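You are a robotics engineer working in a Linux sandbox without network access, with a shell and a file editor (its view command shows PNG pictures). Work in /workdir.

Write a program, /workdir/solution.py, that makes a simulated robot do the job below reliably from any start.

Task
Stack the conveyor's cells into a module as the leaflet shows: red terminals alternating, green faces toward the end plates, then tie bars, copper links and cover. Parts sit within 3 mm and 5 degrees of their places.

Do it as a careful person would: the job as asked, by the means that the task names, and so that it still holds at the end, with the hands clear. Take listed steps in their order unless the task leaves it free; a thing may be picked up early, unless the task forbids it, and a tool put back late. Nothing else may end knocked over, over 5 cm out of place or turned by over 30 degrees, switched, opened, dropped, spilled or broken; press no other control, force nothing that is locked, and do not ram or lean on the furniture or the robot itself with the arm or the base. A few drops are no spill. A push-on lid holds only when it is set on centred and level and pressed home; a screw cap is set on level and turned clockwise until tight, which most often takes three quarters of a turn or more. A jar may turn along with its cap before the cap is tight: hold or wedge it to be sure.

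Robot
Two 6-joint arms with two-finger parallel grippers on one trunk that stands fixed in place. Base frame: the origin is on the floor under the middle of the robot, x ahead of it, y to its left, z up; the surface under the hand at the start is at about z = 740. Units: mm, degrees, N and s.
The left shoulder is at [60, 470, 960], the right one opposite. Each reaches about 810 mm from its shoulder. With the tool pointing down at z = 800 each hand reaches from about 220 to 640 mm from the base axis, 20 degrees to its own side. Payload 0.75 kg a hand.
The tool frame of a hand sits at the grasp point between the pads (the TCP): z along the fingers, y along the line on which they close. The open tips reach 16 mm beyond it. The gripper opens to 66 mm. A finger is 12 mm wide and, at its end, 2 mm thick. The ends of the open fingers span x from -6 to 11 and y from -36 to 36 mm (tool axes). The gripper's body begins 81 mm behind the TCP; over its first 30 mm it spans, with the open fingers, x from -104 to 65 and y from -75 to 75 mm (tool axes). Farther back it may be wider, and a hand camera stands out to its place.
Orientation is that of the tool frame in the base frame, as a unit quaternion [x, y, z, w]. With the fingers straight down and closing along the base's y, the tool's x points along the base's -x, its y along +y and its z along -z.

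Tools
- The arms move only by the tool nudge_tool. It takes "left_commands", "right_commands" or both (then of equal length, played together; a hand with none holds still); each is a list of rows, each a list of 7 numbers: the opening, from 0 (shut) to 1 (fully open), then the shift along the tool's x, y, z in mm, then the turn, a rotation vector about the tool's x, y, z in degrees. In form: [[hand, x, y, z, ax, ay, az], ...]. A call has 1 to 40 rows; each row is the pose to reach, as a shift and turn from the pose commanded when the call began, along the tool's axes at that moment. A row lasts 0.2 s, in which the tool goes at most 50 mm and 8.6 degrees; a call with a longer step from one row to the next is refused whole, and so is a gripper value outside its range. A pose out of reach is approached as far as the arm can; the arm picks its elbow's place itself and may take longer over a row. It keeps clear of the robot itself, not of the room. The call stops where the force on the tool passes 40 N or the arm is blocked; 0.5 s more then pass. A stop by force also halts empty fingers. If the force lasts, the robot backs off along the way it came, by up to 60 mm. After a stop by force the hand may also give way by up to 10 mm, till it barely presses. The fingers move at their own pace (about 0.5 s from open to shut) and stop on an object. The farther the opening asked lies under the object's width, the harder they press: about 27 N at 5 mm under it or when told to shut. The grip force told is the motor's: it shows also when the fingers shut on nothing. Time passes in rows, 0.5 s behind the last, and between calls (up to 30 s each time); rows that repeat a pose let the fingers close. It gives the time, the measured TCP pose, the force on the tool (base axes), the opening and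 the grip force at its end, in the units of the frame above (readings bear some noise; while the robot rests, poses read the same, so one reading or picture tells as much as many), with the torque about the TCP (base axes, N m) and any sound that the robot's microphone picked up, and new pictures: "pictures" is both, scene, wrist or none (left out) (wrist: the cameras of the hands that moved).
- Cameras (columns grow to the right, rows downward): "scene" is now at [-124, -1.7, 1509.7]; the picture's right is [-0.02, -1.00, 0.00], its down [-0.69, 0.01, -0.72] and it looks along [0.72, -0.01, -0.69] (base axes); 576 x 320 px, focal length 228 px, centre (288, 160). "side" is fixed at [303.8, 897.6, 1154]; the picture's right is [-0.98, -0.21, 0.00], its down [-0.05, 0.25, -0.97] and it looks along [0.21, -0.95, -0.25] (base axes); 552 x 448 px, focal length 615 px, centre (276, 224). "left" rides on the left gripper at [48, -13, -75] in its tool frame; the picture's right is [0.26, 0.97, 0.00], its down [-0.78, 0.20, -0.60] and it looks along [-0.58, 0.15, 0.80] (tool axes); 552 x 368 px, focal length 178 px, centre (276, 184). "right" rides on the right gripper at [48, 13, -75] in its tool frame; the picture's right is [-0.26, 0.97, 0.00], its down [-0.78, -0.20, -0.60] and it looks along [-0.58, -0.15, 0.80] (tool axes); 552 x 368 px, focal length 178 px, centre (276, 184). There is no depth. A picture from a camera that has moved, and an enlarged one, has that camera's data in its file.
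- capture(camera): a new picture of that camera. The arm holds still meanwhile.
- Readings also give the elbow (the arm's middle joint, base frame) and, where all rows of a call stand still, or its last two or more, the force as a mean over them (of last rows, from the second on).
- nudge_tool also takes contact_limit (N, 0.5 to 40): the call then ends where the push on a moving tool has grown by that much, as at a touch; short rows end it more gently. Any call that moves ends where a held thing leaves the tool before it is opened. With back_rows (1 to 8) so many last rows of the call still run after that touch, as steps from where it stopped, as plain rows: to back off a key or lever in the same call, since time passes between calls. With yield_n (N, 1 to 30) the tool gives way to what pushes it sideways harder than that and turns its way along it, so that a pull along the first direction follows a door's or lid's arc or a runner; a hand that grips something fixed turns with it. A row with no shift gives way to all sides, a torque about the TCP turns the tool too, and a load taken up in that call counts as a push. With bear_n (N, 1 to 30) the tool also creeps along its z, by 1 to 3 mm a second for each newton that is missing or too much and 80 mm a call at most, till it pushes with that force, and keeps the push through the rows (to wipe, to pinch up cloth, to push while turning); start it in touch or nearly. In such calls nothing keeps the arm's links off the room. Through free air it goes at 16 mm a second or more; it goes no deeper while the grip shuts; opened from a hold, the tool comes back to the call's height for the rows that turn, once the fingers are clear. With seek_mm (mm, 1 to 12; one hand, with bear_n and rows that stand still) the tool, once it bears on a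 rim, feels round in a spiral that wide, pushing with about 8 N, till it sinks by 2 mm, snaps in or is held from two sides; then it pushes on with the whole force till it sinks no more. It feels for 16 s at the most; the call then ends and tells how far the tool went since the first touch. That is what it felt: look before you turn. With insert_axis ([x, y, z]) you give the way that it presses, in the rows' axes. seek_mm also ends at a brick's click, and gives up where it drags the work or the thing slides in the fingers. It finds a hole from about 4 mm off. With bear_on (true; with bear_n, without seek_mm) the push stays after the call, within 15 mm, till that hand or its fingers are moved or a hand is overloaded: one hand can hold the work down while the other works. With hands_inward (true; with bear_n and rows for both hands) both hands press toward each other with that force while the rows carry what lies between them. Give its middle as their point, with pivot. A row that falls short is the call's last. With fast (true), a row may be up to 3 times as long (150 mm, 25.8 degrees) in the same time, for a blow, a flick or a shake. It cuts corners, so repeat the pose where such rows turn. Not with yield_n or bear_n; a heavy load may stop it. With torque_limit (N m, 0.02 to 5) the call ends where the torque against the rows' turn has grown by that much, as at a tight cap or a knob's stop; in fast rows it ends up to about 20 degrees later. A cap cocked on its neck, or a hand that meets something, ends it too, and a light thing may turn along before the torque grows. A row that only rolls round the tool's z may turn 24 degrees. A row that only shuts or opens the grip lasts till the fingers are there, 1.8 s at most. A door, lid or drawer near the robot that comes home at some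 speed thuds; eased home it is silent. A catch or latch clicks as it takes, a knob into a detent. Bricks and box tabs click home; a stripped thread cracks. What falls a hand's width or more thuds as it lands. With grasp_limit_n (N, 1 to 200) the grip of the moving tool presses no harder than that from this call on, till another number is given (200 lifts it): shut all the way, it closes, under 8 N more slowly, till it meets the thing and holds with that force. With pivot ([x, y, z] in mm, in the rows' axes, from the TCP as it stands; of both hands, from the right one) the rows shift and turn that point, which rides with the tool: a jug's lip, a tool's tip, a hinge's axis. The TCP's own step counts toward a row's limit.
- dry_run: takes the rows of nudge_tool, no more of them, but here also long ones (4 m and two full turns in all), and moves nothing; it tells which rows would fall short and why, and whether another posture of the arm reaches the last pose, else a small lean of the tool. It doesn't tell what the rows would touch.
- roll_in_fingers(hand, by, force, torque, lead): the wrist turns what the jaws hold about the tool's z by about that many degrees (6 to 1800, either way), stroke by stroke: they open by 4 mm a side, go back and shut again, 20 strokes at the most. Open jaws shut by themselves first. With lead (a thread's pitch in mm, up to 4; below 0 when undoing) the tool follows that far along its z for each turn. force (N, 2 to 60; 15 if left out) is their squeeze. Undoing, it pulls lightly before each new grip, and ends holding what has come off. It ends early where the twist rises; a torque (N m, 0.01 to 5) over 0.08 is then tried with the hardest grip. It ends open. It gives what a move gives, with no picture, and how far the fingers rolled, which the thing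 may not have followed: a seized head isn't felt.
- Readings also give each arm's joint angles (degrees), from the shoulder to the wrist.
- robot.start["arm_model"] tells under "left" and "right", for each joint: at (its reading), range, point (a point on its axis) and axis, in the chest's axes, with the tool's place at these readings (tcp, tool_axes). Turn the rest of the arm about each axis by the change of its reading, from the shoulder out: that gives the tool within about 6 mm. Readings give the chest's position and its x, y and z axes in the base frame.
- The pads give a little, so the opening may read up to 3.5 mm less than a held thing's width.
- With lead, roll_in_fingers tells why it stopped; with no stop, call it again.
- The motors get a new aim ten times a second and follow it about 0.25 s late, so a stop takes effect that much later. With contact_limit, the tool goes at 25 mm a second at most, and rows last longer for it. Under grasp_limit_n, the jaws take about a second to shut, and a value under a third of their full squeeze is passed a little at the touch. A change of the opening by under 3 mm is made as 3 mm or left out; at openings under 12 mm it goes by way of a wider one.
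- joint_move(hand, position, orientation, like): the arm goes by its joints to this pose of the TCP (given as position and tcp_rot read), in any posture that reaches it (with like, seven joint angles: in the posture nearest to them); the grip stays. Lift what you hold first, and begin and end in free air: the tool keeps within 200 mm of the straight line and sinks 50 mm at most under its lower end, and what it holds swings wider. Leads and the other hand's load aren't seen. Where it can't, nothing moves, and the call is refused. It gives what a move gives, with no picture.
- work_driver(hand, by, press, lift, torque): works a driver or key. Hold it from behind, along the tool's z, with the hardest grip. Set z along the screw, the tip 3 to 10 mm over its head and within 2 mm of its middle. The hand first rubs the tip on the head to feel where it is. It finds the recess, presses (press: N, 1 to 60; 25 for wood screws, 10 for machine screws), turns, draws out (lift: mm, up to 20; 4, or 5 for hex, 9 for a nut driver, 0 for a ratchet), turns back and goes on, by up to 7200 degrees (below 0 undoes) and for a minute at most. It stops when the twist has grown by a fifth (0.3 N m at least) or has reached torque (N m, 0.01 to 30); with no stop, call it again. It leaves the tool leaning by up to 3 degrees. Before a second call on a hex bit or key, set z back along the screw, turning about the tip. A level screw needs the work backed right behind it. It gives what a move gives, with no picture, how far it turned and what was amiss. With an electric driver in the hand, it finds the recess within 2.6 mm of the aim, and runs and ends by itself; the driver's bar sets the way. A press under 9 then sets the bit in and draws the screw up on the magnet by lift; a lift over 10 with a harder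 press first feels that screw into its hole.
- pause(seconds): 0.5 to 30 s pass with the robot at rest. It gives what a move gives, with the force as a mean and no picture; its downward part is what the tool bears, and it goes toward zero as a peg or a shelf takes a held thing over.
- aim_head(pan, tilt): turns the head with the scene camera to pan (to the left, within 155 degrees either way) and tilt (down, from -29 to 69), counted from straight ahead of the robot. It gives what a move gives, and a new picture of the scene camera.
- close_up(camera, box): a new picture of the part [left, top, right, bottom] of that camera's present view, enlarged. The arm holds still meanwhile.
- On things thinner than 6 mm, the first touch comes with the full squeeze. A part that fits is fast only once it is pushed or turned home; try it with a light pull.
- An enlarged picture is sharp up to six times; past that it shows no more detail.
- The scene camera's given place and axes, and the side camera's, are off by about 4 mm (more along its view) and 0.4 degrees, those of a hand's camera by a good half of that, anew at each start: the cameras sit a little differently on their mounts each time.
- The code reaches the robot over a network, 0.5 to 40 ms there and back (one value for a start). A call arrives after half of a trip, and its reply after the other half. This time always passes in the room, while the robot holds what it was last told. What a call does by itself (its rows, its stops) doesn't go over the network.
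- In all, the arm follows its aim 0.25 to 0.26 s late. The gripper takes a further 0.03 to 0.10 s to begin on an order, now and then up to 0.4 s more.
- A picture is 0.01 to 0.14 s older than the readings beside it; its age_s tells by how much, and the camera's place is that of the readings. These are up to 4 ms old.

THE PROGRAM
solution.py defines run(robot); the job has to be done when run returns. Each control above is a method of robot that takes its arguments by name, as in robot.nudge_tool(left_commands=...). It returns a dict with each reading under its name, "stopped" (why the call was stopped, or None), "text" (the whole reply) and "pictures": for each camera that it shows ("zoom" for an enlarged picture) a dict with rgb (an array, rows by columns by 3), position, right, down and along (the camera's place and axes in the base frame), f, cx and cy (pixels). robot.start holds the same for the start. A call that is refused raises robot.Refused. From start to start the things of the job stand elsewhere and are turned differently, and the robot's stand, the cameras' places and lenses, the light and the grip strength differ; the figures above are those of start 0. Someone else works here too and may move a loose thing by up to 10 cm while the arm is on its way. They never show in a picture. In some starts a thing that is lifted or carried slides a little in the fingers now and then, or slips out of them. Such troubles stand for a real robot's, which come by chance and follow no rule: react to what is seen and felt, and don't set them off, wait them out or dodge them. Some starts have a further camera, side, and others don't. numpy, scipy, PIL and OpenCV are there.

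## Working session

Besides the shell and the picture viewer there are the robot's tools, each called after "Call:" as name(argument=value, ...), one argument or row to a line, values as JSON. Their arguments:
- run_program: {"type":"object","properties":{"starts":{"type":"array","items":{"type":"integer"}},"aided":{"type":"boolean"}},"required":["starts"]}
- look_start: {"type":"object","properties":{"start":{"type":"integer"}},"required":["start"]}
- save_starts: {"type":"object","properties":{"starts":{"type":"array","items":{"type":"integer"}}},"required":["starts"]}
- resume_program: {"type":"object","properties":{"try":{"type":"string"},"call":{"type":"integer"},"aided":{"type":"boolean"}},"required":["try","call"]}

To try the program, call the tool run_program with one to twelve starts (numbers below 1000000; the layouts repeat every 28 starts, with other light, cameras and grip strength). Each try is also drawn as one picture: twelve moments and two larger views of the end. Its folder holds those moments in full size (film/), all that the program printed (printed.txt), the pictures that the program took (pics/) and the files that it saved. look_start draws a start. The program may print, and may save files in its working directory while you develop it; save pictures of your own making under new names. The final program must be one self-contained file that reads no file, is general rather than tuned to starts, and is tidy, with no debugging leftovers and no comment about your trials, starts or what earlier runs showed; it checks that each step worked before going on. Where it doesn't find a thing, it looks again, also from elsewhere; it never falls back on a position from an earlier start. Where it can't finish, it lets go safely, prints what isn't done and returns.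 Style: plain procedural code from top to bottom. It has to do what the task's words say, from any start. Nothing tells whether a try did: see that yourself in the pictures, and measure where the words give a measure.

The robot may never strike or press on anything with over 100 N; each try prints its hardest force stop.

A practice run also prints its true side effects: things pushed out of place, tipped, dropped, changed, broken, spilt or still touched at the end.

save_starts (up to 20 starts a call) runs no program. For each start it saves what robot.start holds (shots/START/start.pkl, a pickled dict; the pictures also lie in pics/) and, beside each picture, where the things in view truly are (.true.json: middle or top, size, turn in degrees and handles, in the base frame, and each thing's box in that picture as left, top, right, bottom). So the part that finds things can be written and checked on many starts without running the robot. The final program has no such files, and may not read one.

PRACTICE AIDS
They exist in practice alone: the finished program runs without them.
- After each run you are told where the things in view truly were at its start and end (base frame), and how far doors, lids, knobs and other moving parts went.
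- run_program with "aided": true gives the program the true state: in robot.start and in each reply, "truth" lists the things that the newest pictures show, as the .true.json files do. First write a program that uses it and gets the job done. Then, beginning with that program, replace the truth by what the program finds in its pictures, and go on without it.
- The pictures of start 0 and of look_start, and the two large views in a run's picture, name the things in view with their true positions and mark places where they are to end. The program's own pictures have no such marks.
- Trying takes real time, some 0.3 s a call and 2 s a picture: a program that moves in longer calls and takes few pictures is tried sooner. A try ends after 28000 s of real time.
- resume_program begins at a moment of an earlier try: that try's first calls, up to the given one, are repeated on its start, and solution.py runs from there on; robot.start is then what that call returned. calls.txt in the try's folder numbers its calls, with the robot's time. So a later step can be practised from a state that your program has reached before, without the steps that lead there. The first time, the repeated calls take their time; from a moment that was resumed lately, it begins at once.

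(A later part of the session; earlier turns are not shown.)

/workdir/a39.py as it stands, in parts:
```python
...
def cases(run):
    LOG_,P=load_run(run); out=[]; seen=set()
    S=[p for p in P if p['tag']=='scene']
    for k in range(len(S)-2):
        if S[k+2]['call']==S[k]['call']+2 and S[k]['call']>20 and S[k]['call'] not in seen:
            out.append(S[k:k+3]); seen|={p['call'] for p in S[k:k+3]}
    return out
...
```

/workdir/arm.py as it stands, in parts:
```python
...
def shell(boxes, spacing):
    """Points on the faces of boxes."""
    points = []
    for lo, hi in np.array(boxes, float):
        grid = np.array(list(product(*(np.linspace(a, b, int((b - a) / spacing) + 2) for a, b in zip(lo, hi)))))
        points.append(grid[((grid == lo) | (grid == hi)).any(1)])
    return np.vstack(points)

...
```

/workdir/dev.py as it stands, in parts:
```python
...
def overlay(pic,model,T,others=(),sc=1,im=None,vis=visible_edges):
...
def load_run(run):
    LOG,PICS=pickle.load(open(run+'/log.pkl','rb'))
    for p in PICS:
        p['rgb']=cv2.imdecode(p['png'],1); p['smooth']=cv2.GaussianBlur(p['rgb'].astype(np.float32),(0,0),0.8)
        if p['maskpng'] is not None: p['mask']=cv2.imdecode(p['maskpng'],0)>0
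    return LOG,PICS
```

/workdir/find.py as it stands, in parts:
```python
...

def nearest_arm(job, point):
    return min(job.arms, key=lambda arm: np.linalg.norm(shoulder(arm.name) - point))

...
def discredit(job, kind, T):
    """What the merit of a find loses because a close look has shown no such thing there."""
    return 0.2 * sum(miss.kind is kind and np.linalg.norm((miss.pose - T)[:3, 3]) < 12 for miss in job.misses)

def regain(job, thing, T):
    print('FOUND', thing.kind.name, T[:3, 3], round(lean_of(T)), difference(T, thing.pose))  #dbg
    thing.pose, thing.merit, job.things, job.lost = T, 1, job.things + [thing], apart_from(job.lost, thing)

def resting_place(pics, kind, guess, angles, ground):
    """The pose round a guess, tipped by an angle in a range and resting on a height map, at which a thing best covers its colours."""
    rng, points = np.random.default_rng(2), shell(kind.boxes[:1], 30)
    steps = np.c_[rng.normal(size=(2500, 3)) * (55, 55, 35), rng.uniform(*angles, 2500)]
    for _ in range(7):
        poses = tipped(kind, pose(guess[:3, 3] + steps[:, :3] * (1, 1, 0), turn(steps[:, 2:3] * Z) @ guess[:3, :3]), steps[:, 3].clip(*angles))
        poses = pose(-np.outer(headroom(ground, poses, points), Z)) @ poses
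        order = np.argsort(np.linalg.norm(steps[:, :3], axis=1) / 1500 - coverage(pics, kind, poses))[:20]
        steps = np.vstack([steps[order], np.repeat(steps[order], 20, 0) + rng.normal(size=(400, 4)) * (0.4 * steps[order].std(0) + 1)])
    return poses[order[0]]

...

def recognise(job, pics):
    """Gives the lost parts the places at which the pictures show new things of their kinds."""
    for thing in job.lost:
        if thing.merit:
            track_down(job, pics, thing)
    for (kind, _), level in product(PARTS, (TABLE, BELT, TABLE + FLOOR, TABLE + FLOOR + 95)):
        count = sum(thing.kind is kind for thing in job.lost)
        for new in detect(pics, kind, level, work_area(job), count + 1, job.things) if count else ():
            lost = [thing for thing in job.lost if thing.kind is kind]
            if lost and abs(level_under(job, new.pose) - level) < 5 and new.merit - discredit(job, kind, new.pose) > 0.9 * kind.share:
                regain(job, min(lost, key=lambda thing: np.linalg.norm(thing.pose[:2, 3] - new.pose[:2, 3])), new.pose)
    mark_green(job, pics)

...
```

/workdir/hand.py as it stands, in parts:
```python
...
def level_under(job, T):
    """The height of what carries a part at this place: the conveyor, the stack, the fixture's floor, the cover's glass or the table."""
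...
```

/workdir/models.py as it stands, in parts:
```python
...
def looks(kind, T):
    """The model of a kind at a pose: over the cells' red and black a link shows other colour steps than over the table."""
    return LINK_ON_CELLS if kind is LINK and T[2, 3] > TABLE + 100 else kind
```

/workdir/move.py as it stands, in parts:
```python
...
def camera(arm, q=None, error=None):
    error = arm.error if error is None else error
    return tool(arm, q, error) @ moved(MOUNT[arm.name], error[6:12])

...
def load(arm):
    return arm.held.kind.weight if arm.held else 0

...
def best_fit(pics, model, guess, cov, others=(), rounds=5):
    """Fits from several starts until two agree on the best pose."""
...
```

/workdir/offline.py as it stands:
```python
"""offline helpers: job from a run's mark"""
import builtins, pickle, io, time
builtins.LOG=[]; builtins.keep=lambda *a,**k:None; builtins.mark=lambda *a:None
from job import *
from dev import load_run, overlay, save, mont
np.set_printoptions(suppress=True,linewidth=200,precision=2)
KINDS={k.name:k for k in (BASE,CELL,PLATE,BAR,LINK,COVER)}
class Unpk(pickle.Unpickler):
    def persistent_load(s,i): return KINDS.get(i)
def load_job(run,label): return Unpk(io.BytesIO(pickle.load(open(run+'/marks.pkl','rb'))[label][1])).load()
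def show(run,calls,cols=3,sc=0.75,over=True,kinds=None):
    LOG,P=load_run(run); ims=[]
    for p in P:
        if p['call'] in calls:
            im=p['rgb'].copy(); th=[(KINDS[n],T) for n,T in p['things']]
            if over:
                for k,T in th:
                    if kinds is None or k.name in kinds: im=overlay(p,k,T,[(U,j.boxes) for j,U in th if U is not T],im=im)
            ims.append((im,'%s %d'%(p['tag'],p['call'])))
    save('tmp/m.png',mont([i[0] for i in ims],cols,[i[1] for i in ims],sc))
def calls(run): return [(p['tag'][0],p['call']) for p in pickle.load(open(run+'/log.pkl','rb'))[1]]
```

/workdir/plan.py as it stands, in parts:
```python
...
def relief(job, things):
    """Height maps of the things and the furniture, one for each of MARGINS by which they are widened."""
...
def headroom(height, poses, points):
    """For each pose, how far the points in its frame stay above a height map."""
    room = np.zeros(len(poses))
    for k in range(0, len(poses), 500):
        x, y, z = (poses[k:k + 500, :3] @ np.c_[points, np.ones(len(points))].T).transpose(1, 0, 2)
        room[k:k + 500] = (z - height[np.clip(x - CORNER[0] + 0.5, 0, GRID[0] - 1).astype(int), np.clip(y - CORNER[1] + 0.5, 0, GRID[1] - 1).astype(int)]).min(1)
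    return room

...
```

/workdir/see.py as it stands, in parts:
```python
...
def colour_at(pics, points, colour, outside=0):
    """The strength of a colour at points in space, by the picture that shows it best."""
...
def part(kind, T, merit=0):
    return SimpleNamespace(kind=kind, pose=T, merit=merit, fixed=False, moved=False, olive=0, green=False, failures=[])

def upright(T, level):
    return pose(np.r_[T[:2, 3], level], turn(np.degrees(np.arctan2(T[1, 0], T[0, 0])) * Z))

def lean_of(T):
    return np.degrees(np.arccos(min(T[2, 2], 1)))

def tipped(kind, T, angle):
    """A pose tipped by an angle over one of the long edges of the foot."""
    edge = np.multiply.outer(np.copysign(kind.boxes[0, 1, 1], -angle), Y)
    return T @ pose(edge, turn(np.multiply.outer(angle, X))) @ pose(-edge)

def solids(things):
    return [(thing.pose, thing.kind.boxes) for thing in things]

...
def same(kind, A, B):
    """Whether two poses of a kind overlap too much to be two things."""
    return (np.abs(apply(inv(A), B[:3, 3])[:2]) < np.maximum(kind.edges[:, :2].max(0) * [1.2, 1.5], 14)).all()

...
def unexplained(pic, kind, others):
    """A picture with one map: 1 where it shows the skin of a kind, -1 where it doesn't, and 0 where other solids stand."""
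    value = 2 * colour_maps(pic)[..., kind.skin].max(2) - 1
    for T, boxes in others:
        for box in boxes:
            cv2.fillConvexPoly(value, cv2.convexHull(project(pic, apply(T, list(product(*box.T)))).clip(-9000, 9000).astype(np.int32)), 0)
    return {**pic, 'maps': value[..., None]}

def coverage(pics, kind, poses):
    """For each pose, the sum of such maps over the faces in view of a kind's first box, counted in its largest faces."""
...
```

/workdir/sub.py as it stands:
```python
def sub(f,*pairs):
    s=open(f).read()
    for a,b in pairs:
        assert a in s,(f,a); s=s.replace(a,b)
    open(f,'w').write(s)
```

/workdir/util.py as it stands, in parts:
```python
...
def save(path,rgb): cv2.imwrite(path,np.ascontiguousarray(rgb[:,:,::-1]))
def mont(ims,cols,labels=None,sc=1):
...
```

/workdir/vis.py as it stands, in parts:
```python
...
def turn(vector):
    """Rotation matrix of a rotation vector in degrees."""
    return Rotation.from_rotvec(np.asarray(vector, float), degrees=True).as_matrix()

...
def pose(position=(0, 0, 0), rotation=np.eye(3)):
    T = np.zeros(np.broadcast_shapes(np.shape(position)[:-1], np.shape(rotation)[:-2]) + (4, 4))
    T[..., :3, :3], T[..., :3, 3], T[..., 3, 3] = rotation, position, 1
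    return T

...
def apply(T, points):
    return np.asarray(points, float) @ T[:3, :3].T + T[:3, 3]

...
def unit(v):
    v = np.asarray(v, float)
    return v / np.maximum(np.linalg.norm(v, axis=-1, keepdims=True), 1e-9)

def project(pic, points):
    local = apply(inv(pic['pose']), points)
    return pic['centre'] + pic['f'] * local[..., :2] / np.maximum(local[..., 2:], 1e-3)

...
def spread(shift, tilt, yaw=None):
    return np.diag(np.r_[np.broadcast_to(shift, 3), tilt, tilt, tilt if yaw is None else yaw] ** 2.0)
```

```bash
cd /workdir && grep -E "LOST (cell|end plate)|FOUND (cell|end plate)" runs/02[9]_start*/out.txt runs/03*_start*/out.txt | sed -E 's/runs.//; s/.out.txt//; s/ +/ /g' | cut -c1-75 | awk -F: '{if($1!=p){printf "\n%s:",$1; p=$1}; sub(/ \[ ?-?[0-9.]+ -?[0-9.]+ -?[0-9.]+ .*$/,"",$3); s=$2; gsub(/\.[0-9]+/,"",s); sub(/\] [0-9]+ \[.*/,"&",s); printf " %s |", substr(s,1,40)}' | cut -c1-420
```

```text
029_start13: LOST cell [381 253 927] | LOST cell [455 -38 824] | FOUND cell [458 -23 764. ] 0 [ 3 14 -60  |
029_start4: LOST cell [482 54 789 ] |
030_start39: LOST end plate [619 -74 767] | FOUND end plate [617 -76 740. ] 0 [ -1 - | LOST end plate [ 445 -160 913] | LOST cell [ 460 -220 785] | LOST cell [546 113 843] | FOUND cell [544 125 790. ] 0 [ -2 12 -53 | LOST cell [299. -83 768] | FOUND cell [297 -85 740. ] 0 [ -1 -2 -28 | LOST cell [ 449 -202 780] | FOUND cell [ 436 -213 764. ] 0 [-15 3 -1 |
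031_start12: LOST cell [384 22 822] | FOUND cell [385 19 790. ] 0 [ 1 -3 -32 0 |
031_start22: LOST cell [ 403 -178 917] | FOUND cell [ 326 -153 740. ] 0 [ -77 24  |
032_start36: LOST cell [340 328 821] | FOUND cell [338 329 790. ] 0 [ -1 0 -31  | LOST end plate [654 -44 739] |
032_start38: LOST cell [282 -34 845] |
032_start47: LOST cell [ 330 -140 766] | FOUND cell [ 320 -173 754] 93 [-10 -17 - | LOST cell [387 77 814] | FOUND cell [395 50 818] 20 [ 6 -25 4 -17 |
032_start51: LOST cell [528 111 954] |
034_start49: LOST cell [405 165 847] | FOUND cell [405 169 790] 0 [ 0 4 -56 0 0 | LOST cell [541 152 854] | FOUND cell [563 164 808. ] 99 [ 21 12 -4 |
034_start68: LOST cell [390 16 818] | FOUND cell [388 15 790] 0 [ -2 -1 -28 0  | LOST cell [393 16 821] |
034_start69: LOST end plate [460 -62 810] | FOUND end plate [474 -62 764] 0 [ 13 -0  | LOST cell [343 260 822] | FOUND cell [311 262 804] 93 [-31 1 -18 1 |
034_start75: LOST cell [ 384 -134 782] | FOUND cell [ 370 -114 747] 90 [-26 22 -4 |
036_start49: LOST end plate [632 -37 810 ] | FOUND end plate [651 -29 739] 0 [ 19 7 - | LOST end plate [ 451 -257 803] | FOUND end plate [ 451 -255 764] 0 [ 0 2  | LOST end plate [ 456 -254 831] | FOUND end plate [ 452 -256. 764] 0 [ -3  |
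036_start69: LOST end plate [662 -99 773] | FOUND end plate [ 659 -100 739] 0 [ -3 - |
037_start69: LOST cell [336 263 809] | FOUND cell [277 242 853] 72 [-59 -21 44  | LOST cell [277 242 853] |
038_start12: LOST cell [458 92 812 ] | FOUND cell [456 91 808] 90 [ -3 -1 11 -0 | LOST cell [455 90 812. ] | FOUND cell [467 99 810] 92 [ -0 8 12 -6  | LOST cell [466 98 811] | FOUND cell [485 98 790 ] 0 [ 6 1 -7 -0 0 | LOST cell [605 16 814] | FOUND cell [605 20 790] 0 [ -0 3 -24 -0  |
038_start49: LOST end plate [ 617 -110 766] | FOUND end plate [ 618 -112 739 ] 0 [ 1 - |
038_start51: LOST end plate [ 666 -225 770. ] | FOUND end plate [ 658 -228 739] 0 [ -7 - | LOST cell [326 -43 874] | FOUND cell [308 -47 739] 0 [ -17 -3 -134 |
038_start69: LOST cell [489 10 846] | FOUND cell [472 -9 763] 0 [-16 -20 -82 1 |
039_start115: LOST cell [514 10 857] | FOUND cell [513 17 815] 90 [ -1 6 -42 -8 | LOST cell [512 15 816] | FOUND cell [525 14 813] 91 [ 0 2 9 -25 - | LOST cell [520 11 817] | FOUND cell [544 -0 802] 6 [ 12 -6 -1 -3  |
039_start117: LOST end plate [ 471 -322 817] | FOUND end plate [ 471 -302 764] 0 [ -0 1 | LOST end plate [ 461 -366 831. ] | FOUND end plate [ 410 -412 769] 91 [-51  | LOST end plate [ 606 -122 819] | FOUND end plate [ 605 -118 740] 0 [ -0 3 |
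039_start119: LOST cell [305 225 838] | FOUND cell [356 306 804] 90 [ 50 80 -34  | LOST cell [356 306 804] |
039_start121: LOST end plate [ 430 -239 793] | FOUND end plate [ 426 -240 764] 0 [ -4 - |
039_start136: LOST end plate [ 593 -249 768] | FOUND end plate [ 589 -252 739] 0 [ -4 - | LOST cell [314 -68 804] | FOUND cell [326 -39 740] 0 [ 11 28 -64 0 |
```

```bash
cd /workdir && cat > a48.py <<'EOF'
"""cases of lost cells and plates -> tmp/cases.pkl"""
from offline import *
import re,glob
out=[]
for run in '029_start13 030_start39 031_start22 032_start36 032_start47 032_start51 034_start49 034_start68 034_start69 034_start75 036_start49 038_start12 038_start51 038_start69 039_start115 039_start117 039_start119 039_start121 039_start136'.split():
    LOG_,P=load_run('runs/'+run); lost=[(l.split('[')[0][5:].strip(),np.array(l.split('[')[1].split(']')[0].split(),float)) for l in open('runs/%s/out.txt'%run) if l.startswith('LOST')]
    starts=[k for k,p in enumerate(P) if p['tag']=='scene' and p['call']>20 and P[k-1]['tag']!='scene']
    for k in starts:
        pics=[]
        while k+len(pics)<len(P) and P[k+len(pics)]['tag']=='scene': pics.append(P[k+len(pics)])
        prev=P[k-1]; now=pics[0]['things']
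        gone=[(n,T) for n,T in prev['things'] if n in('cell','end plate') and not any(m==n and np.abs(U-T).max()<25 for m,U in now)]
        for n,T in gone:
            near=[x for m,x in lost if m==n and np.linalg.norm(x-T[:3,3])<250]
            if not near: continue
            T=T.copy(); T[:3,3]=min(near,key=lambda x:np.linalg.norm(x-T[:3,3]))
            wrist=[]; j=k+len(pics)
            while j<len(P) and P[j]['tag']!='scene' and len(P[j]['things'])==len(now) and len(wrist)<3 and not P[j].get('held'): wrist.append(P[j]); j+=1
            print(len(out),run,n,T[:3,3],[p['call'] for p in pics],[p['call'] for p in wrist]); out.append((run,n,T,pics,wrist))
pickle.dump(out,open('tmp/cases.pkl','wb'))
EOF
python3 a48.py; ls -la tmp/cases.pkl
```

```text
0 029_start13 cell [381.83 253.3  927.99] [237, 238, 239] [241, 243, 245]
1 029_start13 cell [381.83 253.3  927.99] [358, 359, 360] [362, 364, 366]
2 030_start39 end plate [619.5  -74.69 767.75] [81, 82, 83] []
3 030_start39 end plate [ 445.53 -160.89  913.23] [119, 120, 121] [123, 125, 127]
4 030_start39 cell [ 460.7  -220.03  785.52] [499, 500, 501] [503, 505, 507]
5 030_start39 cell [546.99 113.33 843.59] [584, 585, 586] []
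6 030_start39 cell [299.   -83.5  768.92] [685, 686, 687] []
7 030_start39 cell [ 449.14 -202.33  780.94] [838, 839, 840] [842, 844, 846]
8 031_start22 cell [ 403.6  -178.25  917.85] [319, 320, 321] []
9 032_start36 cell [340.37 328.12 821.82] [340, 341, 342] []
10 032_start36 end plate [654.38 -44.77 739.49] [585, 586, 587] [589, 592, 595]
11 032_start47 cell [ 330.01 -140.03  766.39] [344, 345, 346] [348, 350, 352]
12 032_start47 cell [387.73  77.85 814.38] [465, 466, 467] []
13 034_start49 cell [405.82 165.47 847.31] [198, 199, 200] []
14 034_start49 cell [541.67 152.26 854.49] [416, 417, 418] []
15 034_start68 cell [390.98  16.46 818.73] [545, 546, 547] []
16 034_start68 cell [390.98  16.46 818.73] [561, 562, 563] [567, 569, 572]
17 034_start69 end plate [460.12 -62.78 810.44] [77, 78, 79] []
18 034_start69 cell [343.15 260.92 822.66] [130, 131, 132] []
19 034_start75 cell [ 384.28 -134.5   782.61] [351, 352, 353] []
20 036_start49 end plate [632.59 -37.22 810.1 ] [57, 58, 59] []
21 036_start49 end plate [ 451.16 -257.71  803.73] [130, 131, 132] []
22 036_start49 end plate [ 451.16 -257.71  803.73] [147, 148, 149] []
23 038_start12 cell [455.17  90.63 812.  ] [425, 426, 427, 428] []
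24 038_start12 cell [605.7   16.97 814.21] [706, 707, 708, 709] []
25 038_start51 end plate [ 666.45 -225.29  770.  ] [53, 54, 55, 56] []
26 038_start51 cell [326.67 -43.77 874.69] [526, 527, 528, 529] []
27 038_start69 cell [489.1   10.88 846.87] [297, 298, 299, 300] []
28 039_start115 cell [514.88  10.84 857.88] [547, 548, 549, 550] []
29 039_start117 end plate [ 471.44 -322.08  817.17] [68, 69, 70, 71] []
30 039_start117 end plate [ 471.44 -322.08  817.17] [87, 88, 89, 90] [92, 94, 96]
31 039_start117 end plate [ 606.13 -122.07  819.01] [192, 193, 194, 195] []
32 039_start119 cell [305.73 225.99 838.85] [414, 415, 416, 417] [419, 421, 423]
33 039_start119 cell [356.55 306.32 804.77] [450, 451, 452, 453] [455, 457, 459]
34 039_start121 end plate [ 430.64 -239.65  793.35] [115, 116, 117, 118] []
35 039_start136 end plate [ 593.43 -249.43  768.33] [94, 95, 96, 97] []
36 039_start136 cell [314.98 -68.29 804.42] [172, 173, 174, 175] []
-rw-r--r-- 1 agent agent 463927929 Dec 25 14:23 tmp/cases.pkl
```

```bash
cd /workdir && python3 - <<'EOF'
import pickle,numpy as np
C=pickle.load(open('tmp/cases.pkl','rb'))
C[30][2][:3,3]=(462,-367,831); C[22][2][:3,3]=(456,-254,831)
import os; os.makedirs('tmp/cases',exist_ok=True)
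for k,c in enumerate(C): pickle.dump(c,open('tmp/cases/%d.pkl'%k,'wb'))
os.remove('tmp/cases.pkl')
from sub import sub
s=open('find.py').read()
a=s.index('def resting_place'); b=s.index('def recognise')
s=s[:a]+'''def resting_place(pics, bare, kind, guess, roll, pitch, ground):
    """The pose round a guess, rolled and pitched within ranges and resting on a height map, at which a thing best covers its colours."""
    rng, points, (lo, hi) = np.random.default_rng(2), shell(kind.boxes[:1], 30), np.transpose([roll, pitch])
    steps = np.c_[rng.normal(size=(3000, 3)) * (50, 50, 30), rng.uniform(lo, hi, (3000, 2))]
    for _ in range(8):
        steps[:, 3:] = steps[:, 3:].clip(lo, hi)
        rotations = turn(steps[:, 2:3] * Z) @ guess[:3, :3] @ turn(steps[:, 4:] * Y)
        poses = tipped(kind, pose(guess[:3, 3] + steps[:, :3] * (1, 1, 0), rotations), steps[:, 3])
        poses = pose(-np.outer(headroom(ground, poses, points), Z)) @ poses
        heights = poses[:, 2] @ np.r_[points.mean(0), 1]
        order = np.argsort((np.linalg.norm(steps[:, :3], axis=1) + heights) / 1500 - coverage(bare, kind, poses) - 0.3 * marking(pics, kind, poses))[:24]
        steps = np.vstack([steps[order], np.repeat(steps[order], 20, 0) + rng.normal(size=(480, 5)) * (0.4 * steps[order].std(0) + 1)])
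    return poses[order[0]]

def track_down(job, pics, thing):
    """Looks for a lost thing round its last place: standing level or on a step or, if it is tall, leaning or toppled to either side."""
    kind, others, ground = thing.kind, solids(job.things), cv2.erode(relief(job, job.things)[0], np.ones((11, 11)))
    bare, below, finds = [unexplained(pic, kind, others[1:]) for pic in pics], upright(thing.pose, level_under(job, thing.pose)), []
    places = [resting_place(pics, bare, kind, below, *ranges, ground) for ranges in ATTITUDES[:None if kind.hinges else 2]]
    starts = [(upright(T, level_under(job, T)), 0.3, size) for T, size in ((below, 20), (places[0], 8))] + [(T, 5, 6) for T in [below] + places]
    for start, play, size in starts:
        T = best_fit(pics, looks(kind, start), start, spread((size, size, play), play, size), others)[0]
        fits = [fit(pics, looks(kind, start), T @ pose(rotation=turn(yaw * Z)), spread((3, 3, play / 2), play / 2, 2), others) for yaw in (0, 180)]
        T, share, _ = max(fits, key=lambda result: result[1])
        sunk = np.clip(level_under(job, T) - T[2, 3] - 2, 0, 8)
        finds.append((share + 0.07 * (play < 1) - 0.03 * sunk - discredit(job, kind, T), coverage(bare, kind, T[None])[0], T))
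        print('  trace', play, np.round(finds[-1][:2], 2), T[:3, 3].round(), T[2, :2], start[:3, 3].round(), start[2, :2], coverage(bare, kind, start[None]), marking(pics, kind, start[None]))  #dbg
    fullest = max(0.4, *(covered for _, covered, _ in finds))
    merit, T = max(((share * min(covered / fullest + 0.3, 1), T) for share, covered, T in finds), key=lambda find: find[0])
    job.trace = merit, T  #dbg
    if merit > max(kind.share, 0.55) + 0.05 and not any(other.kind is kind and same(kind, other.pose, T) for other in job.things):
        regain(job, thing, T if lean_of(T) > 2 else upright(T, T[2, 3]))

'''+s[b:]
s=s.replace('''
def nearest_arm''','''ATTITUDES = [((0, 0), (0, 0)), ((0, 0), (-50, 50)), ((-50, -8), (-12, 12)), ((8, 50), (-12, 12)), ((-100, -65), (-20, 20)), ((65, 100), (-20, 20))]

def nearest_arm''',1)
open('find.py','w').write(s)
open('see.py','a').write('''
def marking(pics, kind, poses):
    """For each pose, how well the pictures show the marks of a kind on its top, as far as that faces the camera."""
    marks = kind.marks[kind.marks[:, 2] > kind.boxes[0, 1, 2] - 1]
    points = (poses[:, :3] @ np.c_[marks[:, :3], np.ones(len(marks))].T).transpose(0, 2, 1)
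    facing = (unit(pics[0]['pose'][:3, 3] - points[:, 0]) * poses[:, :3, 2]).sum(1)
    return (colour_at(pics, points, marks[:, 3].astype(int)) @ marks[:, 4]) * (facing > 0.15)
''')
EOF
cat > a49.py <<'EOF'
"""track_down on tmp/cases: a49.py out k[:w] ..."""
from offline import *
import find as F, sys
ims=[]
for arg in sys.argv[2:]:
    k,w=(arg+':').split(':')[:2]
    run,n,T,pics,wrist=pickle.load(open('tmp/cases/%s.pkl'%k,'rb')); kind=KINDS[n]
    if w: pics=[wrist[int(w)]]
    job=load_job('runs/'+run,'end'); job.misses=[]
    if not hasattr(job,'conveyor'): job.conveyor=job.furniture[-1][1][0]
    thing=part(kind,T,1); job.lost=[thing]; job.stack=job.stack[:sum(np.abs((U-job.base.pose)[:2,3]).max()<120 and U[2,3]>760 and U[2,3]<770 and abs(U[0,3]-job.base.pose[0,3])<5 for n,U in pics[0]['things'])]
    job.things=[job.base]+[part(KINDS[n],U) for n,U in pics[0]['things'][1:]]; others=solids(job.things)
    t=time.time(); print(arg,run,kind.name,T[:3,3]); F.track_down(job,pics,thing); merit,T=job.trace; print('   => %.2f'%merit,T[:3,3].round(),T[2,:2],'%.1fs'%(time.time()-t))
    c=apply(T,(0,0,50)); p=max(pics,key=lambda p:p['f']*(np.abs(project(p,c)-np.array(p['rgb'].shape[1::-1])/2)<np.array(p['rgb'].shape[1::-1])/2.3).all())
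    im=overlay(p,kind,T,others,im=p['rgb'].copy()); size=np.array((300,230))*p['f']/np.linalg.norm(c-p['pose'][:3,3])/1.1
    im=cv2.resize(cv2.getRectSubPix(im,tuple(int(x) for x in size),tuple(float(x) for x in project(p,c))),(300,230))
    ims.append((im,'%s %.2f'%(arg,merit)))
pickle.dump(ims,open('tmp/%s.pkl'%sys.argv[1],'wb'))
EOF
cat > a49.sh <<'EOF'
#!/bin/sh
export OPENBLAS_NUM_THREADS=1
A=""; B=""; n=0; for s in "$@"; do n=$((n+1)); if [ $((n%2)) = 1 ]; then A="$A $s"; else B="$B $s"; fi; done
python3 a49.py cA $A > tmp/cA.txt 2>&1 & python3 a49.py cB $B > tmp/cB.txt 2>&1; wait
python3 -c "
from offline import *
a,b=[pickle.load(open('tmp/c%s.pkl'%x,'rb')) for x in 'AB']; ims=[x for pair in zip(a,b+[None]) for x in pair if x]
save('tmp/m.png',mont([i[0] for i in ims],4,[i[1] for i in ims],1))"
EOF
chmod +x a49.sh; ./a49.sh 0 3 4 10 11 12 14 16 18 19 23 28 30 32 32:1 30:0; grep -hv "trace\|FOUND" tmp/cA.txt tmp/cB.txt | cut -c1-120
```

```text
0 029_start13 cell [381.83 253.3  927.99]
   => 0.71 [372. 253. 822.] [-0.04 -0.99] 5.4s
4 030_start39 cell [ 460.7  -220.03  785.52]
   => 0.84 [ 469. -217.  784.] [-0.23 -0.11] 6.3s
11 032_start47 cell [ 330.01 -140.03  766.39]
   => 0.74 [351. -62. 824.] [-0.04  1.  ] 6.8s
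14 034_start49 cell [541.67 152.26 854.49]
   => 0.40 [618. 172. 740.] [-0. -0.] 7.1s
18 034_start69 cell [343.15 260.92 822.66]
   => 0.71 [339. 264. 790.] [-0. -0.] 4.8s
23 038_start12 cell [455.17  90.63 812.  ]
   => 0.77 [455.  91. 817.] [-0.01 -1.  ] 8.7s
30 039_start117 end plate [ 462. -367.  831.]
   => 0.85 [ 404. -402.  780.] [-0.1  -0.99] 11.9s
32:1 039_start119 cell [305.73 225.99 838.85]
   => 0.42 [313. 246. 819.] [-0.01  0.96] 3.0s
3 030_start39 end plate [ 445.53 -160.89  913.23]
   => 0.90 [ 434. -146.  764.] [-0. -0.] 6.2s
10 032_start36 end plate [654.38 -44.77 739.49]
   => 0.65 [691. -38. 766.] [-0.2   0.98] 4.5s
12 032_start47 cell [387.73  77.85 814.38]
   => 0.66 [392.  49. 823.] [0.33 0.09] 5.2s
16 034_start68 cell [390.98  16.46 818.73]
   => 0.08 [283. 109. 753.] [0.04 1.  ] 6.1s
19 034_start75 cell [ 384.28 -134.5   782.61]
   => 0.72 [ 368. -114.  751.] [-0.01 -1.  ] 6.8s
28 039_start115 cell [514.88  10.84 857.88]
   => 0.72 [514.  18. 815.] [-0.07 -1.  ] 10.0s
32 039_start119 cell [305.73 225.99 838.85]
   => 0.89 [288. 238. 793.] [0.77 0.04] 10.2s
30:0 039_start117 end plate [ 462. -367.  831.]
   => 0.11 [ 373. -420.  757.] [0.14 0.09] 3.3s
```

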